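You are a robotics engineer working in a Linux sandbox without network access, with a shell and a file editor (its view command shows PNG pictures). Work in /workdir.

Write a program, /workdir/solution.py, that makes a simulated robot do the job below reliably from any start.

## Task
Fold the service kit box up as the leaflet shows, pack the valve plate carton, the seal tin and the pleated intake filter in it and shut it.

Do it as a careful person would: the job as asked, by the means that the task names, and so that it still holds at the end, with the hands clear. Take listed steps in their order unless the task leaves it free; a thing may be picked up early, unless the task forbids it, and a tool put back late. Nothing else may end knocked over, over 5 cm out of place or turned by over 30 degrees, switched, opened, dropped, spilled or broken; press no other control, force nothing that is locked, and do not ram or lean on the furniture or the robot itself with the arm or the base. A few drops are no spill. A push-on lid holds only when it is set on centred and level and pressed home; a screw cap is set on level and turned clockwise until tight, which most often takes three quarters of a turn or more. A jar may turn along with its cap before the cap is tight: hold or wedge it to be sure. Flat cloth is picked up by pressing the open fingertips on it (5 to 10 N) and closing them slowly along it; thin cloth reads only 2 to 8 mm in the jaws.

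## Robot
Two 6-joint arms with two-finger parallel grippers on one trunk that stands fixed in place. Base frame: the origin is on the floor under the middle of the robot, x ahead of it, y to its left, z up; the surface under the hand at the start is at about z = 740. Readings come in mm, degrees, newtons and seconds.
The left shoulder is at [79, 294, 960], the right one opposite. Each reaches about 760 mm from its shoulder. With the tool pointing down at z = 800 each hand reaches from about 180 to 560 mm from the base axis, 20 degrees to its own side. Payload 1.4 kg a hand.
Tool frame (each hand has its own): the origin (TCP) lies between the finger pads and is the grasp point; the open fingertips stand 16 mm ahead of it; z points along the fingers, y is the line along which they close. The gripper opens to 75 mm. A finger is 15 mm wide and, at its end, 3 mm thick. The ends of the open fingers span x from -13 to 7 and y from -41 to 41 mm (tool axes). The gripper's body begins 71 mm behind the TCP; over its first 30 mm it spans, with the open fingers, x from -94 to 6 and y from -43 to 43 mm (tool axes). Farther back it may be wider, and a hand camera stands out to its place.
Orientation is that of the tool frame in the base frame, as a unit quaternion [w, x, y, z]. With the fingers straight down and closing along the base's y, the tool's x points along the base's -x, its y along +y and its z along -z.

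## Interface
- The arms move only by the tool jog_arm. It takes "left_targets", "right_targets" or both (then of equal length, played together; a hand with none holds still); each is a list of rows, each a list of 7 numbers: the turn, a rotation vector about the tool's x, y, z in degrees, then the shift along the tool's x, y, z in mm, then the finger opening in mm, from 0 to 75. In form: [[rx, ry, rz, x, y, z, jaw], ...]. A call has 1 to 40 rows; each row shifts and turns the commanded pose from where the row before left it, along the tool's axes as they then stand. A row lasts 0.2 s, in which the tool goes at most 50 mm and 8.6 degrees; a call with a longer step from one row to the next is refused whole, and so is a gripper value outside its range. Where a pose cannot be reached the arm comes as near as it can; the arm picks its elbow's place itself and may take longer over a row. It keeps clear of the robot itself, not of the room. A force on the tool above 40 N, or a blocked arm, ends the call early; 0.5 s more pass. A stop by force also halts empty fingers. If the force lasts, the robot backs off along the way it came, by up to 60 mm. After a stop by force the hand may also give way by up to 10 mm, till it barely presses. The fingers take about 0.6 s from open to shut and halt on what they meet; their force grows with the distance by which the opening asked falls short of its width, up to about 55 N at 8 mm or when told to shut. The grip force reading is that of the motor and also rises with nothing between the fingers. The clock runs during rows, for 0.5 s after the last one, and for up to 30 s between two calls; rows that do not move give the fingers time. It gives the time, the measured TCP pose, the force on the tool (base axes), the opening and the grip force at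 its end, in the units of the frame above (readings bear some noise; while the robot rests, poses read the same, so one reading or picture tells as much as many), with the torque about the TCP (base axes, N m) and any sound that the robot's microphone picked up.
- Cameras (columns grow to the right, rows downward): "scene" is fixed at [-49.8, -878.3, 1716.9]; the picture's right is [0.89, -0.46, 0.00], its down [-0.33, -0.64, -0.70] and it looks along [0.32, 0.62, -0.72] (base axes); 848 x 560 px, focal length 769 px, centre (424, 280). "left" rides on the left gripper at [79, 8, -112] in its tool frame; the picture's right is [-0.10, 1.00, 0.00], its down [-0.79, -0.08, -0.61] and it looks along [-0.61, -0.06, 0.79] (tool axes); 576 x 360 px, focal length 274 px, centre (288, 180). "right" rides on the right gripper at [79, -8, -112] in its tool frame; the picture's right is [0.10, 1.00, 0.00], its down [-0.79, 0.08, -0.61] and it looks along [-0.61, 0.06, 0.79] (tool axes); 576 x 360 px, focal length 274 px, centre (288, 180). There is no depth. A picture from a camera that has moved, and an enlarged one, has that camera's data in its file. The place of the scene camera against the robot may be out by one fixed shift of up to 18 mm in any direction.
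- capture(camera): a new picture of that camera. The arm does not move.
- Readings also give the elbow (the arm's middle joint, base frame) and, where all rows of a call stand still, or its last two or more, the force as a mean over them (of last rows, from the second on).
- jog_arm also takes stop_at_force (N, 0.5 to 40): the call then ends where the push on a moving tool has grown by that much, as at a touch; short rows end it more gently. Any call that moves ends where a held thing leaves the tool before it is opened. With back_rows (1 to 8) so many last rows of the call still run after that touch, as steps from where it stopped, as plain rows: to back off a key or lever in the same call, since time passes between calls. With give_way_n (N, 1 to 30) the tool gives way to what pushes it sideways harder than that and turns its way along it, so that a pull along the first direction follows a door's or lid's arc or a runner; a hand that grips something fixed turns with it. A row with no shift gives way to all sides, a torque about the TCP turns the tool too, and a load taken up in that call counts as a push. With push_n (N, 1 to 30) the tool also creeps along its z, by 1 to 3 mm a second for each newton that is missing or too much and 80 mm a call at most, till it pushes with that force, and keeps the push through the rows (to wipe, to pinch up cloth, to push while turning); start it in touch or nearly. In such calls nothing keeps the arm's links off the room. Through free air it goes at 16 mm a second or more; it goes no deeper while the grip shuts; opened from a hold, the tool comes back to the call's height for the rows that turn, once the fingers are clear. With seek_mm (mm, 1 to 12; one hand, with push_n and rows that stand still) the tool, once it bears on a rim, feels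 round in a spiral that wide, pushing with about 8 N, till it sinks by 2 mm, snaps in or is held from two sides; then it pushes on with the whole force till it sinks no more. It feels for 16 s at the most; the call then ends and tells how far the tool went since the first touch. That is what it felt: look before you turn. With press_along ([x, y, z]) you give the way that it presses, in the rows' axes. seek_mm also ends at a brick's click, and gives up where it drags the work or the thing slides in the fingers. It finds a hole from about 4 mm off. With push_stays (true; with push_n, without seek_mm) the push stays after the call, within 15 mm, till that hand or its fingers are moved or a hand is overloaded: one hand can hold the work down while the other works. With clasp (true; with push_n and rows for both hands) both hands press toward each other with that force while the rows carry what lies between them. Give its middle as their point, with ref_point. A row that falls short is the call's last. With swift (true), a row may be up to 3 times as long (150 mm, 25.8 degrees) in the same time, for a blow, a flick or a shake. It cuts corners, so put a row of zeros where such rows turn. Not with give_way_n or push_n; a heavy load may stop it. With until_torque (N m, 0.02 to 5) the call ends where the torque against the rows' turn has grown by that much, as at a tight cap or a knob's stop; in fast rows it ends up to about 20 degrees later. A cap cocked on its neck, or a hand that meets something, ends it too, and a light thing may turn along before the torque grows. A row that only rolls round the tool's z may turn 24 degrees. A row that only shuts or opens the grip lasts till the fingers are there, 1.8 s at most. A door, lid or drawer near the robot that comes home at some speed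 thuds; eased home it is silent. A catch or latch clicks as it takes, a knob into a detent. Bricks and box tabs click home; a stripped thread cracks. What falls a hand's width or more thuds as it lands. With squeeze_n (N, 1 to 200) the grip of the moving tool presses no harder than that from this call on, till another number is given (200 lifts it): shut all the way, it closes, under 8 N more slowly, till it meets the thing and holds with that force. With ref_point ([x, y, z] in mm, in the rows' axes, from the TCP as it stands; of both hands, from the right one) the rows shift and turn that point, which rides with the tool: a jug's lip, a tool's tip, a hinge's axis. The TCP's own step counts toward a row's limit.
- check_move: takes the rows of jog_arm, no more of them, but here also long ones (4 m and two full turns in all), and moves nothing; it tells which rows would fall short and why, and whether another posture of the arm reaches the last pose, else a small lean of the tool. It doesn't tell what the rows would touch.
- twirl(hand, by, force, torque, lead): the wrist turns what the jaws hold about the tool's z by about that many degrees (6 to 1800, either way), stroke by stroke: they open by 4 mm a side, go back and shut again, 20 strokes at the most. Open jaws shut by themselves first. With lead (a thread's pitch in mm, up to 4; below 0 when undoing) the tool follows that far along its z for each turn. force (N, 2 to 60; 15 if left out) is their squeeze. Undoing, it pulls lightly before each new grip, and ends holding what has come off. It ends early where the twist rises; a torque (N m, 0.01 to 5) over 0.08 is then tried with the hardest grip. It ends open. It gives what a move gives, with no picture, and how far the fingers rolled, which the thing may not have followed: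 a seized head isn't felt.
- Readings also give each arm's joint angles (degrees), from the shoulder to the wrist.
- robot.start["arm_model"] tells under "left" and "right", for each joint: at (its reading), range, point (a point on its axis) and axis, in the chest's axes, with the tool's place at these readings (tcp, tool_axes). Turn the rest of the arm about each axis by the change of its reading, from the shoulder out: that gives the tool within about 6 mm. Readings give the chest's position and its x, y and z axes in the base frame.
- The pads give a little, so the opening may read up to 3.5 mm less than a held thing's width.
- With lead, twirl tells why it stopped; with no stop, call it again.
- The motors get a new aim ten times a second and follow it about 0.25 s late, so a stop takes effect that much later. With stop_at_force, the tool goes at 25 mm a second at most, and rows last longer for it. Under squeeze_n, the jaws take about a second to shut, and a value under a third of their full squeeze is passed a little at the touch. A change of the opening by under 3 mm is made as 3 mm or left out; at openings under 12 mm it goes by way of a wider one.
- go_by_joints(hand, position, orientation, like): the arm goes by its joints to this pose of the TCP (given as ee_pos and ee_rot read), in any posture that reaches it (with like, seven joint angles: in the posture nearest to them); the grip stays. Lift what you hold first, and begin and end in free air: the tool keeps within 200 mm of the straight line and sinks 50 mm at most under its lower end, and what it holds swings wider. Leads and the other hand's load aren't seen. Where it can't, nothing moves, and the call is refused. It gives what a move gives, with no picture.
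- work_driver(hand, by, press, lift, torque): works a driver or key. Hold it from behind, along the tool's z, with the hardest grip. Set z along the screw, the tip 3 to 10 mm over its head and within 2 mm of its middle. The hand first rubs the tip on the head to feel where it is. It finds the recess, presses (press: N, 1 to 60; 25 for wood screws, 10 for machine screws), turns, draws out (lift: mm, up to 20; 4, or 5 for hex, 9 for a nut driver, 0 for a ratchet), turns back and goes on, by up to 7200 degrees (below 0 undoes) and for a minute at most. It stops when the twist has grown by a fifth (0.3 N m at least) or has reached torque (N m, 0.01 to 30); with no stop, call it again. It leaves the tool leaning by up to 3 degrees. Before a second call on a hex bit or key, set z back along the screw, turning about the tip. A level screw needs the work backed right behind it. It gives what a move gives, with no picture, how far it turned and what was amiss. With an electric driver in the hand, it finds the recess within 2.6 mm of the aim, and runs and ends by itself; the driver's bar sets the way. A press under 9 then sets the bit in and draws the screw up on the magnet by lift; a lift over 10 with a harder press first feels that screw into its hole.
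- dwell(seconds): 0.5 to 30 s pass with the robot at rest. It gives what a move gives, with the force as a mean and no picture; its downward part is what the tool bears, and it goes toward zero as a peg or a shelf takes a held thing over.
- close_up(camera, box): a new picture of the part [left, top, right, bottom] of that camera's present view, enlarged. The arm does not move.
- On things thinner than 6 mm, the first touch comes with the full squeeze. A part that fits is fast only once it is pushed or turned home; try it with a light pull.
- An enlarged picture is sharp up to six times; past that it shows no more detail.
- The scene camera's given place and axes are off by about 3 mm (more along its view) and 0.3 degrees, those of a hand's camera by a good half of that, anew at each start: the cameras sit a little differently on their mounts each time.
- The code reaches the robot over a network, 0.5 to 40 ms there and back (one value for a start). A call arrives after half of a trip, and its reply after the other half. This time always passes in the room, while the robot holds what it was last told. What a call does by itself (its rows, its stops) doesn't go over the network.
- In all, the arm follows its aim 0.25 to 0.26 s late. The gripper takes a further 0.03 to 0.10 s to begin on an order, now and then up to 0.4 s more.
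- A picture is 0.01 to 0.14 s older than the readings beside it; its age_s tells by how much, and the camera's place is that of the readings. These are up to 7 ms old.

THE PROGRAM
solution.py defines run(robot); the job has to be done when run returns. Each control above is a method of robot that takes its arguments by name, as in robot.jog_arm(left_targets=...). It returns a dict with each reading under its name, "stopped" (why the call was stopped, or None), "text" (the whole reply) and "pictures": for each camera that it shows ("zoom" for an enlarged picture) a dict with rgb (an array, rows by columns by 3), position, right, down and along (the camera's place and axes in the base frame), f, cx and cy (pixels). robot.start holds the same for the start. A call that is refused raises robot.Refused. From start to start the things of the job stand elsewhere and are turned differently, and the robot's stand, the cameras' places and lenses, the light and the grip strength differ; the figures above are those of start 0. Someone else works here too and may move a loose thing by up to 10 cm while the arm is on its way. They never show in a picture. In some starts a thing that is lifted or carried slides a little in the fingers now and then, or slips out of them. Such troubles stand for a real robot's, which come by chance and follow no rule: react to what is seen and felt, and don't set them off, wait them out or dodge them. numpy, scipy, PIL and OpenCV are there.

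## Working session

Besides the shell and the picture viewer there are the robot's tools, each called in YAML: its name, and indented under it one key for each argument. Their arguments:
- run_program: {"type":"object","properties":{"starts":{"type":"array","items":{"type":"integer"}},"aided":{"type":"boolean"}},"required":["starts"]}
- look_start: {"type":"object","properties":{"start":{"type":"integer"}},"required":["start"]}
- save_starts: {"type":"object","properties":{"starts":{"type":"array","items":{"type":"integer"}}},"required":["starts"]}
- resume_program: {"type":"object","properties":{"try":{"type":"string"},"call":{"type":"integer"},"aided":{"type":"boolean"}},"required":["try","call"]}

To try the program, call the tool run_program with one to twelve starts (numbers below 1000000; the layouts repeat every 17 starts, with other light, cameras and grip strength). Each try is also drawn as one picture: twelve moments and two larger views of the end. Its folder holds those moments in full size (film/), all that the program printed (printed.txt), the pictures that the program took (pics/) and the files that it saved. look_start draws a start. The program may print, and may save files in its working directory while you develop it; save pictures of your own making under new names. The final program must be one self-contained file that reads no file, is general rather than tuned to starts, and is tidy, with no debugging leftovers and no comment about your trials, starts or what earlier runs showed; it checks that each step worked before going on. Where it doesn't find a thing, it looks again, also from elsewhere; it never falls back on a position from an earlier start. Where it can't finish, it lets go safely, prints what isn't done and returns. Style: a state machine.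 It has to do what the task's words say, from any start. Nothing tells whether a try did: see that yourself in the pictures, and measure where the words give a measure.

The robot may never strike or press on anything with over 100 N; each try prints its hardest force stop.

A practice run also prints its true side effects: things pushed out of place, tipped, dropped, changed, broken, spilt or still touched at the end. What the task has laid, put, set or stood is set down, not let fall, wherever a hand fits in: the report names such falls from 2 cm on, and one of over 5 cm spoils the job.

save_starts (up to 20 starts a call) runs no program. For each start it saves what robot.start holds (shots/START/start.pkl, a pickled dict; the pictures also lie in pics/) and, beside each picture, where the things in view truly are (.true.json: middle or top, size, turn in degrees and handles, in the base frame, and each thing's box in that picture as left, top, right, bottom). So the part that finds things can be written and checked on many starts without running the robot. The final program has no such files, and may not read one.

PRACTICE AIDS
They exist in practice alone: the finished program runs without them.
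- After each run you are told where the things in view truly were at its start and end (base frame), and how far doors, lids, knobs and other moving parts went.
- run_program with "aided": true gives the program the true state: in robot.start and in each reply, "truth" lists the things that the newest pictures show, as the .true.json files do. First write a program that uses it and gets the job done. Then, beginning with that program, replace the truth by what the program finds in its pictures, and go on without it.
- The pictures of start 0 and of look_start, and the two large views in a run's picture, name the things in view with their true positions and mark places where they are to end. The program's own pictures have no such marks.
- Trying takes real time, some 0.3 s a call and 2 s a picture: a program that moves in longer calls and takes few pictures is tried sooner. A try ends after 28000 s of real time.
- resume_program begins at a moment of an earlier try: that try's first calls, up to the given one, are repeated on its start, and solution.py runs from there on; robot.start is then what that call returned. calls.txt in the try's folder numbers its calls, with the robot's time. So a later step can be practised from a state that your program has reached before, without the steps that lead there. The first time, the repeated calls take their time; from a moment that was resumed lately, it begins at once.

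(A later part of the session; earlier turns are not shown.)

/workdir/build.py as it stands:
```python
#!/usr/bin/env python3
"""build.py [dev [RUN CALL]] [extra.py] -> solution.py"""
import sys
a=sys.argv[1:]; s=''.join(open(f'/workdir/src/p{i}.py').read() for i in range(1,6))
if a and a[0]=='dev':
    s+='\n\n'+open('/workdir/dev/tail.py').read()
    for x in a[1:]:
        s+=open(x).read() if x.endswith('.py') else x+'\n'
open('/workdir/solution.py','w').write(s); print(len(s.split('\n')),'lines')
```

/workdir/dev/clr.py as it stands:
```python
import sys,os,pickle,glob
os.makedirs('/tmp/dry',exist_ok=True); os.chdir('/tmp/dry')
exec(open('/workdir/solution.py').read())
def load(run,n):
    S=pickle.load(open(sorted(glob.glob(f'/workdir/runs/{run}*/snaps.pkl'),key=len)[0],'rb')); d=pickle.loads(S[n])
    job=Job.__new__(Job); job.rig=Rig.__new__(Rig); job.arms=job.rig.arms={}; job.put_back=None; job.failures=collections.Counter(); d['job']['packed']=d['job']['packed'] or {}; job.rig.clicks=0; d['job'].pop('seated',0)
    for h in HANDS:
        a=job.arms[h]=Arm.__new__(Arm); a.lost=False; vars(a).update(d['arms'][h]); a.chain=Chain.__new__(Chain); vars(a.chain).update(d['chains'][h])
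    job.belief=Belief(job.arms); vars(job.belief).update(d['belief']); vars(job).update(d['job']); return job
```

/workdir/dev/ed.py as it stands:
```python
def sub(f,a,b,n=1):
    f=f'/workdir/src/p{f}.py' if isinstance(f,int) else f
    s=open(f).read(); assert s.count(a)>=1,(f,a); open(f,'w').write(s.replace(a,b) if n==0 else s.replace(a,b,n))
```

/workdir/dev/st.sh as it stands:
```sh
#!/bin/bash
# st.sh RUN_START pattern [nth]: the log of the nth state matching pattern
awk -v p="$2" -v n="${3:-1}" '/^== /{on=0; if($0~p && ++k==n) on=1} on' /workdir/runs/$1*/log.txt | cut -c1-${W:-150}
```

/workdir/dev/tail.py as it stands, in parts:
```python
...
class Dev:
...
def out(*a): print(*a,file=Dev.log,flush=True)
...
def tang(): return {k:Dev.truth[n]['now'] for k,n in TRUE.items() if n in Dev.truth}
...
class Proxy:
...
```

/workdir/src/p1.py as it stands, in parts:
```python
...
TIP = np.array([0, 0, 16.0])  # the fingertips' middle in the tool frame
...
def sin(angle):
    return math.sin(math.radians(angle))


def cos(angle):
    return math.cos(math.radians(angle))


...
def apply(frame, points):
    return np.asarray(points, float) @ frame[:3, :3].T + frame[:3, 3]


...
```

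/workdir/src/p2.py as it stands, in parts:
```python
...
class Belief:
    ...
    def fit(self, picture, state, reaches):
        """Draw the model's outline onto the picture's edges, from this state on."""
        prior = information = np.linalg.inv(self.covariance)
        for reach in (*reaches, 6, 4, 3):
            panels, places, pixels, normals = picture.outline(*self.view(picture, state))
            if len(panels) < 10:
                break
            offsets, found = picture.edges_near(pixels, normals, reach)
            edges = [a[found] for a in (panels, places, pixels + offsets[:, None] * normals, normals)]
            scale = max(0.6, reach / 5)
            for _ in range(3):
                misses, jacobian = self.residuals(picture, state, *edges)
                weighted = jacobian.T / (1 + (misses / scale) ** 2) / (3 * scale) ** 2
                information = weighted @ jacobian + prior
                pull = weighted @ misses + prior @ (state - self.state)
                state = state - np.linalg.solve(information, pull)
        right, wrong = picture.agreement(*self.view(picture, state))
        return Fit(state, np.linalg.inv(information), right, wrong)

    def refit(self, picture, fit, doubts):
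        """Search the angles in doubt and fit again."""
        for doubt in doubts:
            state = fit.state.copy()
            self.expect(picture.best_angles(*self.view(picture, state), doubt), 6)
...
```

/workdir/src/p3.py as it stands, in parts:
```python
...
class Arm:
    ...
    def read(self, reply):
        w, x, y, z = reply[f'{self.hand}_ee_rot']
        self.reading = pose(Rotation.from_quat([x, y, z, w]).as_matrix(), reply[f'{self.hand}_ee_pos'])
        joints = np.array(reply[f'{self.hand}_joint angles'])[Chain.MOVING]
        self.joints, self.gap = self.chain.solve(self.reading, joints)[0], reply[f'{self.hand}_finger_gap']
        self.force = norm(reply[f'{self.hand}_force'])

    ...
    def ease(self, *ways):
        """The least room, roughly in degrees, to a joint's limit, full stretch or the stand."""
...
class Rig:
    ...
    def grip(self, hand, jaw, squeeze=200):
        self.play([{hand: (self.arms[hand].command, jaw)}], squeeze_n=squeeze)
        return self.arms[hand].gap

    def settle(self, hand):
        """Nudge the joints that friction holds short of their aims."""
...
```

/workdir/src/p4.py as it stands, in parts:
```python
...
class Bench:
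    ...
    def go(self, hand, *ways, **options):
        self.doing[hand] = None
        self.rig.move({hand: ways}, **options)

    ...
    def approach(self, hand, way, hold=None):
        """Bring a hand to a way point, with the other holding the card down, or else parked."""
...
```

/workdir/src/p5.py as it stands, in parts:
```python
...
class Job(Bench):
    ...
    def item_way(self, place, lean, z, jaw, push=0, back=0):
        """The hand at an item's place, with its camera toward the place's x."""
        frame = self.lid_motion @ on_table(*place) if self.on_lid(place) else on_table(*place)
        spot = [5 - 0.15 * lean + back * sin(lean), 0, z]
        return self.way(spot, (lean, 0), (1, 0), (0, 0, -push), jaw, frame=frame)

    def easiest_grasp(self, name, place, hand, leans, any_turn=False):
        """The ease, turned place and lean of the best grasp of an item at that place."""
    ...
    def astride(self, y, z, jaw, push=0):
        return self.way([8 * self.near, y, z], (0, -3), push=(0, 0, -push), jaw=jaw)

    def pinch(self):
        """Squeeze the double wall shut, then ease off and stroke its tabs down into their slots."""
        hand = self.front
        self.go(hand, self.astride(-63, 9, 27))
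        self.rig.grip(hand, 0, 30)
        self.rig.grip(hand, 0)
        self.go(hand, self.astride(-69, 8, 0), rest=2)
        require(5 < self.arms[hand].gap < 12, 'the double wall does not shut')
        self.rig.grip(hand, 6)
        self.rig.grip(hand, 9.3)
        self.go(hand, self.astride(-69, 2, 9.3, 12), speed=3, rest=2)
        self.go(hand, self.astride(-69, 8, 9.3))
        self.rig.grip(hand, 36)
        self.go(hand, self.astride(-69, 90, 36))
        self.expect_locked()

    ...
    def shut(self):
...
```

```bash
cd /workdir && W=190 dev/st.sh 102_start37 roll | tail -24; W=190 dev/st.sh 102_start37 seat 1; W=190 dev/st.sh 102_start37 seat 7
```

```text
 263 roll:1713 l[7,-116,9] e[-1,0,2] f[0,0,2] g75 | front=8
 264 roll:1714 l[7,-112,20] e[-1,-2,3] f[0,2,4] g75 | front=22
 265 roll:1716 l[7,-110,24] e[-1,-7,-1] f[0,3,3] g75 | front=26
 266 roll:1716 l[7,-100,31] e[-1,-5,-0] f[0,4,3] g75 | front=42
 267 roll:1716 l[8,-84,38] e[0,2,3] f[0,6,2] g75 | front=65 side+=80 side-=78 fe+=83 fe-=83
 268 roll:1717 l[8,-74,41] e[0,6,6] f[0,7,1] g75 | front=82 top=55 fe+=93 fe-=96
 269 roll:1717 l[8,-74,41] e[0,6,6] f[0,7,-1] g75 |
 270 roll:1717 l[8,-73,41] e[0,7,6] f[0,8,-3] g75 | front=84 fe+=96 fe-=99
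 271 roll:1719 l[8,-29,79] e[0,10,9] f[0,8,-1] g58 | front=89 top=52 inner=22 fe+=101 fe-=104
 272 roll:1720 l[8,-30,63] e[0,8,7] f[0,5,-4] g47 | front=91 inner=27 side-=81
 273 roll:1722 l[8,-40,35] e[0,-2,-5] f[0,0,-6] g43 | front=87 top=88 inner=40 side+=89 side-=89 fe+=89 fe-=89
 274 roll:1725 l[7,-40,22] e[-1,4,-5] f[0,0,-8] g34 | inner=53
 275 roll:1726 l[7,-58,4] e[-1,3,-3] f[0,0,-9]F9 g29 | top=97 inner=59
 276 pinch:1736 l[6,-58,6] e[-2,5,-3] g28 |
 277 pinch:1737 grip l[6,-59,6] e[-2,4,-3] g25 | inner=64
 278 pinch:1738 grip l[7,-65,7] e[-1,-2,-2] g9 | front=90 top=71 inner=109
 279 pinch:1739 l[5,-68,7] e[-3,1,-1] g9 |
 280 pinch:1741 grip l[5,-68,7] e[-3,1,-1] g9 |
 281 pinch:1742 grip l[6,-67,7] e[-2,2,-1] g10 |
  TEXT 282 stopped in row 3 (left hand): the held thing left the tool
 283 pinch:1743 l[6,-69,3] e[-2,0,1] f[0,0,-12]F15 g10 |
 284 pinch:1744 l[6,-69,6] e[-2,0,-2] g10 |
 285 pinch:1745 grip l[7,-69,6] e[-1,0,-2] g36 |
 286 pinch:1746 l[4,-71,88] e[-4,-2,-2] g36 |
== 286 t=513 seat
 287 park:1040 r[48,358,171] e[0,0,1] g75 |
 289 seat:1760 l[-1,-66,81] e[-1,0,1] g0 |
  look 291 l 166/0 box-10,-5,-1 top=90(70) inner=90(108)
 292 seat:1761 l[-1,-69,63] e[-1,-3,3] g0 |
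 296 seat:1763 l[2,-63,52] e[2,2,-0] f[0,0,-22]F24 g0 |
 297 seat:1764 l[-1,-64,85] e[-1,2,0] g0 |
 298 seat:1766 l[9,-62,77] e[1,1,2] g40 |
  look 299 l 98/0 box-10,-5,-1 top=90(70) inner=90(108)
 300 seat:1767 l[6,-62,9] e[-2,1,0] g40 |
 301 pinch:1736 l[6,-62,9] e[-2,1,0] g27 |
 302 pinch:1737 grip l[6,-63,9] e[-2,0,0] g10 | box=371,-26,742,177
 303 pinch:1738 grip l[6,-63,9] e[-2,0,-0] g8 | box=371,-26,745,177
 304 pinch:1739 l[5,-65,10] e[-3,4,2] g8 |
 305 pinch:1741 grip l[5,-65,10] e[-3,4,2] g9 |
 306 pinch:1742 grip l[5,-66,9] e[-3,3,1] g10 | box=372,-23,743,177
  TEXT 307 stopped in row 5 (left hand): the held thing left the tool
 308 pinch:1743 l[6,-68,6] e[-2,1,4] f[0,0,-12]F16 g8 | back=-2 box=372,-23,746,177
 309 pinch:1744 l[6,-67,9] e[-2,2,1] g8 |
 310 pinch:1745 grip l[6,-67,9] e[-2,2,1] g36 | inner=106 box=372,-23,742,177
 311 pinch:1746 l[6,-68,85] e[-2,1,-5] g36 |
== 413 t=716 seat
 414 seat:1760 l[0,-66,82] e[0,-1,2] g0 |
  look 415 l 191/0 box-12,-5,-1 top=90(70) inner=90(107)
 416 seat:1761 l[0,-68,59] e[0,-2,-1] g0 |
 420 seat:1763 l[2,-66,51] e[2,0,-1] f[0,0,-22]F24 g0 |
 421 seat:1764 l[-3,-63,85] e[-3,3,-0] g0 |
 422 seat:1766 l[8,-63,75] e[0,0,-0] g40 |
  look 423 l 174/0 box-12,-4,-1 top=90(70) inner=90(106)
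 424 seat:1767 l[8,-63,15] e[0,0,6] g40 |
 425 pinch:1736 l[7,-63,14] e[-1,0,5] g27 |
 426 pinch:1737 grip l[7,-63,14] e[-1,0,5] g10 | box=376,-27,742,178
 427 pinch:1738 grip l[7,-64,13] e[-1,-1,4] g10 | inner=108
 428 pinch:1739 l[7,-65,14] e[-1,4,6] g8 | box=376,-28,745,178
 429 pinch:1741 grip l[7,-65,14] e[-1,4,6] g9 |
  TEXT 430 heard: click, click
 430 pinch:1742 grip l[5,-67,13] e[-3,2,5] g9 | top=81 inner=100 box=376,-25,745,178
 431 pinch:1743 l[7,-69,2] e[-1,0,-0] f[0,0,-12]F14 g9 | top=84 inner=97 box=376,-23,742,178
 432 pinch:1744 l[10,-71,7] e[2,-2,-1] g9 | box=373,-20,744,178
 433 pinch:1745 grip l[11,-72,7] e[3,-3,-1] g36 |
 434 pinch:1746 l[5,-69,88] e[-3,0,-2] g36 |
```

```bash
cd /workdir && cat > /tmp/b.py <<'E'
exec(open('/workdir/dev/clr.py').read()); j=load('102_start36',558)
np.set_printoptions(precision=0,suppress=True,linewidth=150)
p=j.items['tin']; print(p)
arm=j.arms['left']
print(j.easiest_grasp('tin',p,'left',j.LEANS,True))
for lean in (0,15,25,38,50):
    row=[]
    for yaw in range(0,360,30):
        t=p+[0,0,yaw]
        row.append(arm.ease(*[j.item_way(t,lean,z,75,back=b) for z,b in ((4,0),(70,0),(80,55))]))
    print(lean,np.array(row))
for lean in (-12,-25,-38):
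    print(lean,np.array([arm.ease(*[j.item_way(p+[0,0,yaw],lean,z,75,back=b) for z,b in ((4,0),(70,0),(80,55))]) for yaw in range(0,360,30)]))
e,t,lean=j.easiest_grasp('tin',p,'left',j.LEANS,True)
w=j.item_way(t,lean,80,75,back=55); print(w.tool, apply(w.tool,arm.BULK[:,:3]), apply(w.tool,[TIP+[0,41,0],TIP-[0,41,0]]))
w=j.item_way(t,lean,4,75); print(apply(w.tool,arm.BULK[:,:3]), apply(w.tool,[TIP+[0,41,0],TIP-[0,41,0]]))
E
python /tmp/b.py; grep -h "robot's body" runs/*/log.txt | grep TEXT | wc -l; sed -n 558,561p runs/102_start36/calls.txt | cut -c1-300
```

```text
[158. 197.   0.]
(np.float64(-7.5), array([158., 197.,  50.]), 15)
0 [-388. -501.   -8.  -14.  -15.  -15.  -15.  -14.  -14.  -14. -132. -258.]
15 [-330. -439.   -8.  -15.  -15.  -15.  -15.  -15.  -15.  -76. -160. -242.]
25 [-307. -388.   -8.  -15.  -39.  -37.  -15.  -15.  -32. -107. -172. -236.]
38 [-283. -343.  -27.  -27. -123. -122.  -15.  -17.  -83. -136. -183. -230.]
50 [-264. -307.  -89.  -39.  -96. -265. -122.  -77. -121. -158. -192. -225.]
-12 [-467. -585.   -8.   -8.   -9.   -8.   -8.   -8.   -8.   -8. -138. -316.]
-25 [-568. -604.  -19.  -19.   -5.   -5.   -4.   -4.   -4.  -19. -144. -193.]
-38 [-250. -349.  -30.  -30.   -8.   -4.   -4.   -4.   -8.  -30.  -74. -149.]
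[[  1.   1.  -0. 171.]
 [  1.  -1.  -0. 213.]
 [ -0.   0.  -1. 835.]
 [  0.   0.   0.   1.]] [[ 172.  214. 1011.]
 [ 239.  294.  923.]
 [ 216.  149.  930.]
 [ 101.  246.  930.]] [[200. 183. 820.]
 [137. 236. 820.]]
[[163. 203. 935.]
 [230. 283. 847.]
 [207. 138. 854.]
 [ 92. 235. 854.]] [[191. 172. 744.]
 [128. 225. 744.]]
8
558 977.9 s capture
559 987.7 s jog_arm
560 991.5 s jog_arm
561 992.6 s jog_arm
```

```bash
cd /workdir && for d in runs/09[5-9]_* runs/10[0-2]_*; do [ -f $d/log.txt ] || continue; n=$(grep -c "^== .* seat" $d/log.txt); c=$(grep -A1 "TEXT.*click" $d/log.txt | grep -v "TEXT\|^--" | cut -c1-70 | tr '\n' ';'); echo "$d seats=$n $c"; done | cut -c1-200; grep -n "TABS\|SLOT\|'inner'\|'top'\|'front'" src/p1.py
```

```text
runs/095_start0 seats=0  289 pinch:1642 grip l[8,-69,5] e[0,0,-3] g9 | top=82 inner=99;
runs/095_start10 seats=4  350 pinch:1642 grip l[8,-68,6] e[0,1,-2] g9 | top=82 inner=99;
runs/095_start2 seats=0  332 pinch:1642 grip l[6,-66,6] e[-2,3,-2] g9 | top=81 inner=99;
runs/095_start4 seats=0  249 pinch:1643 l[8,-68,3] e[0,2,1] f[0,0,-12] g10 |;
runs/095_start9 seats=1  369 seat:1660 l[2,-66,50] e[2,0,-2] f[0,0,-22] g0 | top=90 inner=89;
runs/097_start1 seats=0  357 pinch:1658 grip l[7,-68,5] e[-1,1,-3] g9 | top=81 inner=99;
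runs/097_start12 seats=0  296 pinch:1658 grip l[8,-68,6] e[0,1,-2] g9 | top=82 inner=99;
runs/097_start3 seats=1  314 pinch:1659 l[9,-68,2] e[1,1,-0] f[0,0,-12]F15 g10 |;
runs/097_start5 seats=0 
runs/097_start7 seats=0 
runs/097_start8 seats=0  277 pinch:1659 l[8,-68,3] e[0,1,1] f[0,0,-12]F17 g10 | top=82 inner=9;
runs/098_start13 seats=0  296 pinch:1706 grip r[-7,-67,6] e[1,2,-2] g9 | top=81 inner=99;
runs/098_start14 seats=0  287 pinch:1707 l[7,-67,4] e[-1,2,2] f[0,0,-12]F16 g10 | top=81 inner=;
runs/098_start15 seats=0 
runs/098_start16 seats=1  302 pinch:1707 l[10,-66,1] e[2,3,-1] f[0,0,-12]F16 g10 | inner=98 bac;
runs/098_start3 seats=1  342 pinch:1707 l[8,-68,1] e[0,1,-1] f[0,0,-12]F15 g10 |;
runs/098_start5 seats=0 
runs/098_start6 seats=0  260 pinch:1707 l[7,-69,4] e[-1,0,2] f[0,0,-12]F14 g10 | top=80 inner=;
runs/098_start7 seats=0  352 pinch:1706 grip l[6,-66,6] e[-2,3,-2] g9 | top=82 inner=99;
runs/099_start5 seats=0 
runs/100_start5 seats=0 
runs/101_start17 seats=0  280 pinch:1731 grip l[10,-69,7] e[2,0,-1] g9 | top=82 inner=99;
runs/101_start22 seats=0  260 pinch:1734 grip l[10,-71,5] e[2,-2,-3] g36 | top=80 inner=98;
runs/101_start26 seats=0  287 pinch:1731 grip l[9,-67,6] e[1,2,-2] g9 | top=81 inner=99;
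runs/101_start27 seats=0  289 pinch:1732 l[7,-69,4] e[-1,0,2] f[0,0,-12]F16 g10 | top=80 inner=;
runs/101_start28 seats=0 
runs/101_start30 seats=0  293 pinch:1731 grip r[-8,-68,6] e[0,1,-2] g9 | top=81 inner=99;
runs/101_start32 seats=0  255 pinch:1731 grip l[8,-68,5] e[0,1,-3] g10 | top=82 inner=99;
runs/101_start33 seats=0  270 pinch:1734 grip l[8,-70,7] e[0,-1,-1] g36 | inner=98;
runs/102_start35 seats=0  308 pinch:1742 grip l[6,-67,7] e[-2,2,-1] g9 | top=81 inner=100;
runs/102_start36 seats=0  344 pinch:1743 l[6,-67,3] e[-2,2,1] f[0,0,-12]F16 g10 | top=81 inner=;
runs/102_start37 seats=7  430 pinch:1742 grip l[5,-67,13] e[-3,2,5] g9 | top=81 inner=100 box=3;
runs/102_start38 seats=0  254 pinch:1742 grip l[8,-67,7] e[0,2,-1] g9 | top=81 inner=99;
runs/102_start40 seats=0  300 pinch:1742 grip l[6,-68,6] e[-2,1,-2] g9 | top=81 inner=99;
runs/102_start41 seats=0  287 pinch:1743 l[7,-68,4] e[-1,1,2] f[0,0,-12]F17 g9 | top=80 inner=1;
runs/102_start42 seats=0  273 pinch:1742 grip l[7,-68,6] e[-1,1,-2] g9 | top=81 inner=99;
runs/102_start45 seats=0  286 pinch:1742 grip r[-7,-68,5] e[1,1,-3] g9 | top=82 inner=99;
169:    'front': ('base', (0, -71.6), (-1, 0), both_halves([(87.8, -119.6), (87.8, -71.6)])),
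170:    'top': ('front', (0, -119.6), (-1, 0), both_halves([(84.5, -126.6), (84.5, -119.6)])),
171:    'inner': ('top', (0, -126.6), (-1, 0), both_halves(INNER)),
```

```bash
cd /workdir && cat dev/tail.py; sed -n 150,200p src/p1.py
```

```text
# ---- development tail: logs to files, snapshots, resume
import sys, pickle, glob, traceback, time
RESUME=None; STOP=None; HOOK=None; EXTRA=None
TRUE={'front':'front wall','top':'wall top','inner':'inner wall','back':'back wall','lid':'lid','flap':'lid flap','side+':'right side','side-':'left side','front ear+':'right front ear','front ear-':'left front ear','back ear+':'right back ear','back ear-':'left back ear','wing+':'right lid wing','wing-':'left lid wing'}
LONG={'carton':'valve plate carton','tin':'seal tin','filter':'pleated intake filter'}
class Dev:
    n=0; truth={}; shown={}; job=None; log=None; snaps={}; looks={}; clock=0; states=0; troubles=[]; moves=[]
def out(*a): print(*a,file=Dev.log,flush=True)
def I(v): return ','.join(f'{x:.0f}' for x in v).replace('-0,','0,')
def brief(n): return n.replace('front ear','fe').replace('back ear','be')
def tang(): return {k:Dev.truth[n]['now'] for k,n in TRUE.items() if n in Dev.truth}
def changes():
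    o=''; now={k:np.array([v]) for k,v in tang().items()}
    for k,n in {'box':'service kit box',**LONG}.items():
        t=Dev.truth.get(n)
        if t: now[k]=np.array([*t['centre'],t['yaw']%360 if k=='box' else t['tilt']])
        if abs(v-Dev.shown.get(k,0)).max()>(2.5 if len(v)>1 else 1.9): Dev.shown[k]=v; o+=f' {brief(k)}={I(v)}'
    return o
class Proxy:
    def __init__(s,robot): s.r=robot; s.start=robot.start; s.Refused=robot.Refused; s.take(robot.start)
    def take(s,r):
        for t in r.get('truth',[]): Dev.truth[t['name'].replace('service kit box ','')]=t
        Dev.clock=r.get('clock',Dev.clock)
    def __getattr__(s,name):
        def f(**k):
            r=getattr(s.r,name)(**k); Dev.n+=1; s.take(r)
            odd=[l for l in r['text'].split('\n') if l and name in('jog_arm','dwell','go_by_joints') and not re.match(r'(left|right)(_| joints allow)|chest|clock|stops so',l)]
            if odd: out('  TEXT',Dev.n,*[re.sub(r'approached as far as the arm can|; the commanded pose is now the measured one|\(the readings.*?\)','',l) for l in odd])
            return r
        return f
def caller():
    f=sys._getframe(2); names=[]
    while f:
        if f.f_code.co_name in vars(Job) or f.f_code.co_name in('hold','park','survey'): names.append(f'{f.f_code.co_name}:{f.f_lineno}')
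        f=f.f_back
    return names[0] if names else '?'
def logged(name):
    real=getattr(Rig,name)
    def f(s,first,*a,**k):
        try: return real(s,first,*a,**k)
        finally:
            B=Dev.job.belief.box; o=f' {Dev.n} {caller()}'+('' if name=='move' else ' '+name)
            for h in (first if name=='move' else [first] if name!='wait' else []):
                arm=s.arms[h]; p=apply(arm.tool(arm.joints),arm.point); o+=f' {h[0]}[{I(apply(inverse(B),p))}] e[{I((p-arm.way().spot)@B[:3,:3])}]'+(f' f[{I(arm.push@B[:3,:3])}]'+(f'F{arm.force:.0f}' if norm(arm.push)>9 else '') if arm.push.any() else '')+f' g{arm.gap:.0f}'
                if not arm.push.any() and abs(arm.sent-arm.joints).max()>4: o+=f' lag[{I(arm.sent-arm.joints)}]'
            out(o+' |'+changes())
            if HOOK: HOOK(Dev.job,o)
    setattr(Rig,name,f)
for _n in('move','grip','wait'): logged(_n)
def _update(s,picture,wide=False,real=Belief.update):
    arm=s.arms[picture.hand]; doubted=[n for d in s.doubts.values() for n in d]; t0=time.time()
    Dev.looks[Dev.n,picture.hand]=copy.deepcopy(dict(belief={k:v for k,v in vars(s).items() if k!='arms'},arm={k:v for k,v in vars(arm).items() if k!='chain'},true=tang()))
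    ok=real(s,picture,wide); r,w=picture.agreement(*s.view(picture,s.state)); t=Dev.truth.get('service kit box'); T=tang()
    o=f"  look {Dev.n} {picture.hand[0]} {'' if ok else 'FAILED '}{r.sum()}/{w.sum()}"+(f" box{I(np.r_[s.place[:2]-t['centre'][:2],wrap(s.place[2]-t['yaw'])])}" if t else f' at {I(s.place)}')
    o+=''.join(f' {brief(n)}={v:.0f}'+(f'({T[n]:.0f})' if n in T else '') for n,v in s.angles.items() if n in doubted or abs(v-T.get(n,v))>6)
    out(o+(f' {time.time()-t0:.0f}s' if time.time()-t0>2 else '')); return ok
Belief.update=_update
def zoom(job,p,half=100):
    c=Dev.scene; d=apply(job.belief.box,p)-c['position']; z=d@c['along']; u=np.array([c['cx']+c['f']*(d@c['right'])/z,c['cy']+c['f']*(d@c['down'])/z]); k=min(half*c['f']/norm(d),270)
    x=np.clip(u[0],k*1.5,848-k*1.5); y=np.clip(u[1],k,560-k); job.rig.call('close_up',camera='scene',box=[int(b) for b in (x-k*1.5,y-k,x+k*1.5,y+k)])
def snapshot(job):
    Dev.snaps[Dev.n]=pickle.dumps(dict(job={k:({h:tuple(d) if isinstance(d,tuple) else d for h,d in v.items()} if k=='doing' else v) for k,v in vars(job).items() if k not in('rig','arms','belief','put_back')},belief={k:v for k,v in vars(job.belief).items() if k!='arms'},
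        arms={h:{k:v for k,v in vars(a).items() if k!='chain'} for h,a in job.arms.items()},chains={h:vars(a.chain) for h,a in job.arms.items()},scene=Dev.scene,clicks=job.rig.clicks))
def _next(s,real=Job.next_state):
    with contextlib.suppress(Exception): snapshot(s)
    state=real(s); name=state and ' '.join(map(str,[state[0].__name__,*state[1:]])); Dev.states+=1
    out(f'== {Dev.n} t={Dev.clock:.0f} {name}'+(f' items {[(k,I(v)) for k,v in s.items.items()]}' if state and state[0].__name__ in('move_aside','pack') else ''))
    if STOP and state and STOP(s,name): return None
    return state
Job.next_state=_next
def _recover(s,real=Job.recover):
    out('TROUBLE',Dev.n,sys.exc_info()[1]); Dev.troubles.append(1); real(s)
Job.recover=_recover
def run(robot):
    Dev.log=open('log.txt','w'); robot=Proxy(robot)
    if RESUME:
        best=None
        for f in sorted(f for r in RESUME.split(',') for f in glob.glob(f'/workdir/runs/{r}*/snaps.pkl')):
            S=pickle.load(open(f,'rb'))
            for k,v in S.items():
                A=pickle.loads(v)['arms']; e=sum(norm(A[h]['reading'][:3,3]-robot.start[h+'_ee_pos']) for h in HANDS)
                if not best or e<best[0]-1e-6: best=e,f,S,k
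        snaps=best[2]; Dev.n=best[3]; d=pickle.loads(snaps[Dev.n]); Dev.scene=d['scene']; out('RESUME',best[1],Dev.n,round(best[0],2))
        job=Job.__new__(Job); job.rig=Rig.__new__(Rig); job.rig.robot=robot; job.arms=job.rig.arms={}; job.put_back=None; job.failures=collections.Counter(); d['job']['packed']=d['job']['packed'] or {}; job.rig.clicks=d.get('clicks',0); d['job'].pop('seated',0)
        for h in HANDS:
            a=job.arms[h]=Arm.__new__(Arm); a.lost=False; a.force=0; vars(a).update(d['arms'][h]); a.chain=Chain.__new__(Chain); vars(a.chain).update(d['chains'][h])
        job.belief=Belief(job.arms); vars(job.belief).update(d['belief']); vars(job).update(d['job']); Dev.snaps={k:v for k,v in snaps.items() if k<=Dev.n}
    else:
        job=Job(robot); Dev.scene={k:v for k,v in robot.start['pictures']['scene'].items() if k!='rgb'}
    Dev.job=job
    if hasattr(type(robot.r),'bind'): robot.r.bind(job)
    try:
        if EXTRA: EXTRA(job)
        else: job.run()
    except Exception: traceback.print_exc(file=sys.stdout); traceback.print_exc(file=Dev.log)
    try: snapshot(job); pickle.dump(Dev.snaps,open('snaps.pkl','wb')); pickle.dump(Dev.looks,open('looks.pkl','wb'))
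    except Exception as e: print('dev:',e)
    out('END',Dev.n,Dev.clock,{brief(k):round(v) for k,v in tang().items()}); print('end: calls',Dev.n,'clock',Dev.clock,'states',Dev.states)
def both_halves(right):
    return right + mirrored(right)


def mirrored(outline):
    return [(-x, y) for x, y in outline[::-1]]


CARD = 3.0
SIDE = [(86.5, -68.2), (135, -68.2), (135, 68.2), (86.5, 68.2)]
FRONT_EAR = [(90, -68.2), (90, -127), (123.3, -127), (133.2, -107.2), (133.2, -68.2)]
BACK_EAR = [(90, 68.2), (133.2, 68.2), (133.2, 105), (123.3, 124.8), (90, 124.8)]
WING = [(82, 127), (91, 128.7), (98.5, 134), (106.5, 143), (114.5, 155), (122.3, 171),
        (122.3, 232.3), (82, 248)]
INNER = [(30, -172), (32, -175), (63, -175), (65, -172), (81, -172), (84.3, -126.6)]

# name: the panel that it hangs on, a point on its crease, the crease's axis, its flat outline
PANELS = {
    'base': (None, (0, 0), (1, 0), both_halves([(86.5, -71.6), (86.5, 71.6)])),
    'front': ('base', (0, -71.6), (-1, 0), both_halves([(87.8, -119.6), (87.8, -71.6)])),
    'top': ('front', (0, -119.6), (-1, 0), both_halves([(84.5, -126.6), (84.5, -119.6)])),
    'inner': ('top', (0, -126.6), (-1, 0), both_halves(INNER)),
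    'back': ('base', (0, 71.6), (1, 0), both_halves([(87, 71.6), (87, 120.5)])),
    'lid': ('back', (0, 119.7), (1, 0), both_halves([(83, 119.7), (83, 254.5)])),
    'flap': ('lid', (0, 252.4), (1, 0), both_halves([(78, 252.4), (65.6, 294.2)])),
    'side+': ('base', (86.5, 0), (0, -1), SIDE),
    'side-': ('base', (-86.5, 0), (0, 1), mirrored(SIDE)),
    'front ear+': ('side+', (111, -68.2), (-1, 0), FRONT_EAR),
    'front ear-': ('side-', (-111, -68.2), (-1, 0), mirrored(FRONT_EAR)),
    'back ear+': ('side+', (111, 68.2), (1, 0), BACK_EAR),
    'back ear-': ('side-', (-111, 68.2), (1, 0), mirrored(BACK_EAR)),
    'wing+': ('lid', (82, 186), (0, -1), WING),
    'wing-': ('lid', (-82, 186), (0, 1), mirrored(WING)),
}
CREASES = list(PANELS)[1:]


def signed(name, sign):
    return name + ('+' if sign > 0 else '-')


def disc(radius):
    return [(radius * cos(a), radius * sin(a)) for a in range(0, 360, 15)]


# name: outline from above, height, width between the fingers
ITEMS = {
    'carton': ([(46, 29), (-46, 29), (-46, -29), (46, -29)], 18, 58),
    'tin': (disc(26.5), 20, 53),
    'filter': (disc(23), 22, 46),
}
```

```bash
cd /workdir && cat > /tmp/x.py <<'E'
def HOOK(job,o):
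    T=tang()
    if 'inner' in T: out('      f/t/i %.1f %.1f %.1f foot %.2f gap %.1f grip %.0f'%(T['front'],T['top'],T['inner'],48*cos(T['front'])*-1+7*sin(T['front']+T['top']-90)+48*sin(270-T['front']-T['top']-T['inner']),job.arms[job.front].gap,Dev.ff))
Dev.ff=0
_t=Proxy.take
def take(s,r): _t(s,r); Dev.ff=r.get('left_finger_force',Dev.ff)
Proxy.take=take
def EXTRA(s):
    hand=s.front
    s.approach(hand, s.astride(-65, 75, 40))
    s.go(hand, s.astride(-65, 24, 40), speed=12, rest=1)
    s.rig.settle(hand)
    z=24
    for sq in (4,7,10,14,18,24,32):
        s.rig.grip(hand,0,sq)
        z-=3
        s.go(hand, s.astride(-67, z, 0, min(24,6+1.5*sq)), speed=3, rest=1)
        if s.seated: break
    s.go(hand, s.astride(-67, 8, 0))
    s.rig.grip(hand,0)
    s.rig.grip(hand,36)
E
python build.py dev "RESUME='102_start37'" /tmp/x.py
```

```text
1997 lines
```

resume_program:
  try: "102_start37"
  call: 286
  aided: true

```text
start 37: the program ran to its end; ended at 546 s after 26 calls; force stops 0; side effects: none; picture: runs/103_start37/film.png
truly, at the start (base frame, mm): service kit box middle [418.0, 14.0, 741.0], turned -178.0 degrees; valve plate carton middle [609.0, -255.0, 749.0], turned -49.0 degrees; service kit box inside top [418.0, 12.0, 743.0], turned -178.0 degrees; seal tin middle [483.0, 266.0, 750.0], turned 86.0 degrees; pleated intake filter middle [422.0, 343.0, 751.0], turned 15.0 degrees; service kit box right back ear middle [311.0, -84.0, 741.0], turned to 0.0 degrees (shut 90.0, open 0.0); service kit box right lid wing middle [323.0, -178.0, 741.0], turned to 0.0 degrees (shut 90.0, open 0.0); service kit box back wall middle [421.0, -82.0, 741.0], turned to -0.0 degrees (shut 90.0, open 0.0); service kit box right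 side middle [308.0, 11.0, 741.0], turned to 0.0 degrees (shut 90.0, open 0.0); service kit box lid middle [423.0, -172.0, 741.0], turned to -0.0 degrees (shut 90.0, open 0.0); service kit box lid flap middle [426.0, -258.0, 741.0], turned to 0.0 degrees (shut 90.0, open 0.0); service kit box right front ear middle [305.0, 108.0, 741.0], turned to -0.0 degrees (shut 90.0, open 0.0); service kit box left back ear middle [531.0, -78.0, 741.0], turned to 0.0 degrees (shut 90.0, open 0.0); service kit box left lid wing middle [524.0, -173.0, 741.0], turned to 0.0 degrees (shut 90.0, open 0.0); service kit box front wall middle [416.0, 110.0, 741.0], turned to -0.0 degrees (shut 90.0, open 0.0); service kit box left side middle [529.0, 17.0, 741.0], turned to 0.0 degrees (shut 90.0, open 0.0)
truly, at the end (base frame, mm): service kit box middle [371.0, -22.0, 742.0], turned 177.0 degrees; valve plate carton middle [536.0, -353.0, 749.0], turned 1.0 degrees; service kit box inside top [371.0, -23.0, 743.0], turned 177.0 degrees; seal tin middle [483.0, 266.0, 750.0], turned 86.0 degrees; pleated intake filter middle [422.0, 343.0, 751.0], turned 15.0 degrees; service kit box front wall middle [375.0, 50.0, 766.0], turned to 89.5 degrees (shut 90.0, open 0.0); service kit box inner wall middle [375.0, 43.0, 767.0], turned to 100.0 degrees (shut 90.0, open 0.0); service kit box wall top middle [375.0, 47.0, 790.0], turned to 79.0 degrees (shut 90.0, open 0.0); service kit box left front ear middle [433.0, 43.0, 766.0], turned to 89.6 degrees (shut 90.0, open 0.0); service kit box right side middle [284.0, -17.0, 766.0], turned to 88.6 degrees (shut 90.0, open 0.0); service kit box left side middle [458.0, -27.0, 766.0], turned to 88.6 degrees (shut 90.0, open 0.0); service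 kit box right back ear middle [307.0, -87.0, 766.0], turned to 89.2 degrees (shut 90.0, open 0.0); service kit box left back ear middle [427.0, -94.0, 766.0], turned to 89.0 degrees (shut 90.0, open 0.0); service kit box back wall middle [366.0, -117.0, 742.0], turned to -0.2 degrees (shut 90.0, open 0.0); service kit box lid flap middle [356.0, -293.0, 742.0], turned to 0.1 degrees (shut 90.0, open 0.0); service kit box lid middle [361.0, -208.0, 742.0], turned to 0.2 degrees (shut 90.0, open 0.0)
truly, parts that move: service kit box right back ear turns from 90 (shut) to 0 (open) degrees: 0 at the start, -7.6 to 154.8 on the way, 89.2 at the end; service kit box right lid wing turns from 90 (shut) to 0 (open) degrees: 0 at the start, 0 to 0.2 on the way, 0.2 at the end; service kit box back wall turns from 90 (shut) to 0 (open) degrees: -0 at the start, -1.1 to 0.2 on the way, -0.2 at the end; service kit box right side turns from 90 (shut) to 0 (open) degrees: 0 at the start, 0 to 138.2 on the way, 88.6 at the end; service kit box lid turns from 90 (shut) to 0 (open) degrees: -0 at the start, -0.1 to 0.5 on the way, 0.2 at the end; service kit box lid flap turns from 90 (shut) to 0 (open) degrees: 0 at the start, 0 to 0.1 on the way, 0.1 at the end; service kit box right front ear turns from 90 (shut) to 0 (open) degrees: -0 at the start, -7.6 to 137.7 on the way, 89.6 at the end; service kit box left back ear turns from 90 (shut) to 0 (open) degrees: 0 at the start, -1.4 to 154.7 on the way, 89 at the end
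end: calls 312 clock 546.4 states 0
```

```bash
cd /workdir && cut -c1-150 runs/103_start37/log.txt
```

```text
RESUME /workdir/runs/102_start37/snaps.pkl 286 0.72
 287 park:1040 r[48,358,171] e[1,0,1] g75 | front=90 top=70 inner=108 side+=89 side-=88 fe+=90 fe-=90 be+=90 be-=89 box=371,-21,741,177 carton=536,-35
      f/t/i 89.8 69.8 108.5 foot 7.98 gap 35.5 grip 0
 289 run:1969 l[7,-67,79] e[-1,-2,4] g40 |
      f/t/i 89.8 69.8 108.5 foot 7.98 gap 39.5 grip 0
  look 291 l 146/0 box-10,-5,-1 top=90(70) inner=90(108)
 292 run:1969 l[7,-67,24] e[-1,-2,0] g40 |
      f/t/i 89.8 69.8 108.5 foot 7.98 gap 39.5 grip 0
 296 run:1969 grip l[7,-65,25] e[-1,0,1] g10 | box=372,-24,742,177
      f/t/i 89.8 69.6 108.7 foot 7.98 gap 10.0 grip 6
 297 run:1969 l[6,-68,17] e[-2,-1,-4] f[0,0,-12]F8 g10 |
      f/t/i 89.8 69.6 108.7 foot 7.98 gap 10.2 grip 5
 298 run:1969 grip l[6,-68,16] e[-2,-1,-5] f[0,0,-12]F8 g10 |
      f/t/i 89.8 69.6 108.7 foot 7.98 gap 10.2 grip 4
 299 run:1969 l[7,-69,4] e[-1,-2,-14] f[0,0,-16]F14 g10 |
      f/t/i 89.8 69.6 108.7 foot 7.98 gap 10.5 grip 6
 300 run:1969 grip l[7,-69,4] e[-1,-2,-14] f[0,0,-16]F14 g10 |
      f/t/i 89.8 69.6 108.7 foot 7.98 gap 10.2 grip 10
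 301 run:1969 l[7,-69,3] e[-1,-2,-12] f[0,0,-21]F18 g10 |
      f/t/i 89.8 69.6 108.8 foot 7.89 gap 10.2 grip 9
 302 run:1969 grip l[7,-69,3] e[-1,-2,-12] f[0,0,-21]F20 g10 |
      f/t/i 89.8 69.6 108.8 foot 7.89 gap 10.2 grip 14
 303 run:1969 l[7,-69,3] e[-1,-2,-9] f[0,0,-24]F23 g10 |
      f/t/i 89.8 69.6 108.9 foot 7.81 gap 10.2 grip 15
 304 run:1969 grip l[7,-69,3] e[-1,-2,-9] f[0,0,-24]F23 g10 |
      f/t/i 89.8 69.6 108.9 foot 7.81 gap 10.0 grip 15
 305 run:1969 l[7,-69,2] e[-1,-2,-7] f[0,0,-24]F24 g10 |
      f/t/i 89.8 69.5 109.0 foot 7.80 gap 10.0 grip 14
 306 run:1969 grip l[7,-69,2] e[-1,-2,-7] f[0,0,-24]F24 g10 |
      f/t/i 89.8 69.5 109.0 foot 7.80 gap 10.0 grip 25
 307 run:1969 l[7,-70,2] e[-1,-3,-4] f[0,0,-24]F27 g10 | top=75 inner=105
      f/t/i 89.8 75.1 104.8 foot 6.84 gap 9.5 grip 22
 308 run:1969 grip l[7,-70,2] e[-1,-3,-4] f[0,0,-24]F25 g9 |
      f/t/i 89.7 76.3 104.0 foot 6.54 gap 9.0 grip 29
 309 run:1969 l[7,-69,2] e[-1,-2,-1] f[0,0,-24]F26 g9 |
      f/t/i 89.7 76.4 103.9 foot 6.54 gap 9.0 grip 28
 310 run:1969 l[6,-69,7] e[-2,-2,-1] g9 |
      f/t/i 89.7 76.5 103.9 foot 6.46 gap 9.0 grip 29
 311 run:1969 grip l[7,-69,7] e[-1,-2,-1] g9 |
      f/t/i 89.7 76.7 103.7 foot 6.47 gap 8.8 grip 51
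 312 run:1969 grip l[8,-69,7] e[0,-2,-1] g36 | top=79 inner=100
      f/t/i 89.5 79.0 100.0 foot 7.70 gap 35.8 grip 0
END 312 546.4 {'front': 90, 'top': 79, 'inner': 100, 'back': 0, 'lid': 0, 'flap': 0, 'side+': 89, 'side-': 89, 'fe+': 90, 'fe-': 90, 'be+': 89, 'be-':
```

```bash
cd /workdir && python - <<'E'
s=open('/tmp/x.py').read()
s=s[:s.index('def EXTRA')]+'''def EXTRA(s):
    hand=s.front
    s.approach(hand, s.astride(-65, 75, 40))
    s.go(hand, s.astride(-65, 10, 40), speed=12, rest=1)
    s.go(hand, s.astride(-63, 9, 27))
    s.rig.grip(hand,0,30)
    s.rig.grip(hand,0)
    s.go(hand, s.astride(-69, 9, 0), rest=2)
    for sq in (26,20,15,10):
        s.rig.grip(hand,0,sq)
        s.go(hand, s.astride(-69, 7, 0, 24), speed=3, rest=1)
        if s.seated: break
    s.go(hand, s.astride(-69, 8, 0))
    s.rig.grip(hand,36)
'''
open('/tmp/x.py','w').write(s)
E
python build.py dev "RESUME='102_start37'" /tmp/x.py
```

```text
1997 lines
```

resume_program:
  try: "102_start37"
  call: 286
  aided: true

```text
start 37: the program ran to its end; ended at 537 s after 20 calls; force stops 0; side effects: none; picture: runs/104_start37/film.png
truly, at the start (base frame, mm): service kit box middle [418.0, 14.0, 741.0], turned -178.0 degrees; valve plate carton middle [609.0, -255.0, 749.0], turned -49.0 degrees; service kit box inside top [418.0, 12.0, 743.0], turned -178.0 degrees; seal tin middle [483.0, 266.0, 750.0], turned 86.0 degrees; pleated intake filter middle [422.0, 343.0, 751.0], turned 15.0 degrees; service kit box right back ear middle [311.0, -84.0, 741.0], turned to 0.0 degrees (shut 90.0, open 0.0); service kit box right lid wing middle [323.0, -178.0, 741.0], turned to 0.0 degrees (shut 90.0, open 0.0); service kit box back wall middle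 [421.0, -82.0, 741.0], turned to -0.0 degrees (shut 90.0, open 0.0); service kit box right side middle [308.0, 11.0, 741.0], turned to 0.0 degrees (shut 90.0, open 0.0); service kit box lid middle [423.0, -172.0, 741.0], turned to -0.0 degrees (shut 90.0, open 0.0); service kit box lid flap middle [426.0, -258.0, 741.0], turned to 0.0 degrees (shut 90.0, open 0.0); service kit box right front ear middle [305.0, 108.0, 741.0], turned to -0.0 degrees (shut 90.0, open 0.0); service kit box left back ear middle [531.0, -78.0, 741.0], turned to 0.0 degrees (shut 90.0, open 0.0); service kit box left lid wing middle [524.0, -173.0, 741.0], turned to 0.0 degrees (shut 90.0, open 0.0); service kit box front wall middle [416.0, 110.0, 741.0], turned to -0.0 degrees (shut 90.0, open 0.0); service kit box left side middle [529.0, 17.0, 741.0], turned to 0.0 degrees (shut 90.0, open 0.0)
truly, at the end (base frame, mm): service kit box middle [371.0, -23.0, 742.0], turned 177.0 degrees; valve plate carton middle [536.0, -353.0, 749.0], turned 1.0 degrees; service kit box inside top [371.0, -25.0, 743.0], turned 177.0 degrees; seal tin middle [483.0, 266.0, 750.0], turned 86.0 degrees; pleated intake filter middle [422.0, 343.0, 751.0], turned 15.0 degrees; service kit box front wall middle [375.0, 49.0, 766.0], turned to 89.5 degrees (shut 90.0, open 0.0); service kit box inner wall middle [375.0, 41.0, 767.0], turned to 99.6 degrees (shut 90.0, open 0.0); service kit box wall top middle [375.0, 45.0, 790.0], turned to 79.4 degrees (shut 90.0, open 0.0); service kit box left front ear middle [432.0, 42.0, 766.0], turned to 89.6 degrees (shut 90.0, open 0.0); service kit box right side middle [284.0, -19.0, 766.0], turned to 88.8 degrees (shut 90.0, open 0.0); service kit box left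 side middle [458.0, -27.0, 766.0], turned to 88.6 degrees (shut 90.0, open 0.0); service kit box right back ear middle [308.0, -89.0, 766.0], turned to 89.5 degrees (shut 90.0, open 0.0); service kit box left back ear middle [428.0, -95.0, 766.0], turned to 89.3 degrees (shut 90.0, open 0.0); service kit box back wall middle [367.0, -119.0, 742.0], turned to -0.0 degrees (shut 90.0, open 0.0); service kit box lid flap middle [358.0, -295.0, 742.0], turned to 0.1 degrees (shut 90.0, open 0.0); service kit box right lid wing middle [262.0, -207.0, 742.0], turned to 0.2 degrees (shut 90.0, open 0.0)
truly, parts that move: service kit box right back ear turns from 90 (shut) to 0 (open) degrees: 0 at the start, 0 to 89.6 on the way, 89.5 at the end; service kit box right lid wing turns from 90 (shut) to 0 (open) degrees: 0 at the start, 0 to 0.2 on the way, 0.2 at the end; service kit box back wall turns from 90 (shut) to 0 (open) degrees: -0 at the start, -1.1 to 0.1 on the way, -0 at the end; service kit box right side turns from 90 (shut) to 0 (open) degrees: 0 at the start, 0 to 89 on the way, 88.8 at the end; service kit box lid turns from 90 (shut) to 0 (open) degrees: -0 at the start, -0.3 to -0 on the way, -0.3 at the end; service kit box lid flap turns from 90 (shut) to 0 (open) degrees: 0 at the start, 0 to 0.1 on the way, 0.1 at the end; service kit box right front ear turns from 90 (shut) to 0 (open) degrees: -0 at the start, -0 to 89.6 on the way, 89.6 at the end; service kit box left back ear turns from 90 (shut) to 0 (open) degrees: 0 at the start, 0 to 89.4 on the way, 89.3 at the end
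end: calls 306 clock 537.4 states 0
```

```bash
cd /workdir && cut -c1-150 runs/104_start37/log.txt | tail -n +6
```

```text
  look 291 l 152/0 box-10,-5,-1 top=90(70) inner=90(108)
 292 run:1969 l[7,-65,12] e[-1,0,2] g40 |
      f/t/i 89.8 69.8 108.5 foot 7.98 gap 39.5 grip 0
 293 run:1969 l[7,-63,9] e[-1,0,-0] g26 |
      f/t/i 89.8 69.8 108.5 foot 7.98 gap 26.5 grip 0
 294 run:1969 grip l[7,-64,9] e[-1,-1,-0] g9 | top=72 box=371,-25,743,177
      f/t/i 89.9 72.0 108.2 foot 6.49 gap 8.8 grip 35
 295 run:1969 grip l[7,-64,9] e[-1,-1,-0] g8 |
      f/t/i 89.9 72.9 107.4 foot 6.44 gap 8.5 grip 33
 296 run:1969 l[6,-67,9] e[-2,2,0] g8 |
      f/t/i 89.8 73.1 107.2 foot 6.44 gap 8.5 grip 34
 297 run:1969 grip l[6,-67,9] e[-2,2,0] g8 |
      f/t/i 89.8 73.1 107.1 foot 6.52 gap 8.5 grip 33
 298 run:1969 l[7,-69,5] e[-1,0,-2] f[0,0,-24]F24 g8 | inner=107
      f/t/i 89.8 73.7 106.6 foot 6.46 gap 8.5 grip 34
 299 run:1969 grip l[7,-69,5] e[-1,0,-2] f[0,0,-24]F24 g8 | top=74
      f/t/i 89.8 73.9 106.3 foot 6.55 gap 8.5 grip 33
 300 run:1969 l[7,-69,5] e[-1,0,-2] f[0,0,-24]F23 g8 |
      f/t/i 89.8 74.2 106.1 foot 6.48 gap 8.5 grip 34
 301 run:1969 grip l[7,-69,5] e[-1,0,-2] f[0,0,-24]F23 g8 |
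      f/t/i 89.8 74.4 105.9 foot 6.48 gap 8.5 grip 34
 302 run:1969 l[6,-69,5] e[-2,0,-2] f[0,0,-24]F23 g8 |
      f/t/i 89.8 74.6 105.7 foot 6.49 gap 8.5 grip 34
 303 run:1969 grip l[6,-69,5] e[-2,0,-2] f[0,0,-24]F24 g8 |
      f/t/i 89.8 74.8 105.5 foot 6.50 gap 8.5 grip 34
 304 run:1969 l[6,-69,5] e[-2,0,-2] f[0,0,-24]F23 g8 |
      f/t/i 89.8 75.0 105.3 foot 6.50 gap 8.5 grip 34
 305 run:1969 l[6,-68,8] e[-2,1,0] g9 |
      f/t/i 89.8 75.1 105.2 foot 6.51 gap 8.8 grip 34
 306 run:1969 grip l[6,-69,8] e[-2,0,0] g36 | top=79 inner=100
      f/t/i 89.5 79.4 99.6 foot 7.71 gap 35.8 grip 0
END 306 537.4 {'front': 90, 'top': 79, 'inner': 100, 'back': 0, 'lid': 0, 'flap': 0, 'side+': 89, 'side-': 89, 'fe+': 90, 'be+': 90, 'be-': 89, 'wing+
```

```bash
cd /workdir && python - <<'E'
exec(open('dev/ed.py').read())
sub(5,'''        """Squeeze the double wall shut, then ease off and stroke its tabs down into their slots."""''','''        """Squeeze the double wall shut. Then stroke it down, and squeeze till the tabs find their slots."""''')
sub(5,'''        self.rig.grip(hand, 6)
        self.rig.grip(hand, 9.3)
        self.go(hand, self.astride(-69, 2, 9.3, 12), speed=3, rest=2)
        self.go(hand, self.astride(-69, 8, 9.3))
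        self.rig.grip(hand, 36)
        self.go(hand, self.astride(-69, 90, 36))
''','''        for _ in range(3):
            self.rig.grip(hand, 18)
            if self.seated:
                break
            self.go(hand, self.astride(-68, 16, 18))
            self.rig.grip(hand, 0, 12)
            self.go(hand, self.astride(-69, 8, 0, 20), speed=3, rest=1)
            self.rig.grip(hand, 0, 30)
            self.go(hand, self.astride(-69, 6, 0, 24), rest=3)
            self.go(hand, self.astride(-69, 8, 0))
        self.rig.grip(hand, 36)
        self.go(hand, self.astride(-69, 90, 36))
''')
s=open('/tmp/x.py').read()
open('/tmp/h.py','w').write(s[:s.index('def EXTRA')])
E
python build.py dev "RESUME='102_start37'" "STOP=lambda j,name: 'roll' not in name and 'seat' not in name or Dev.states>3" /tmp/h.py
```

```text
1990 lines
```

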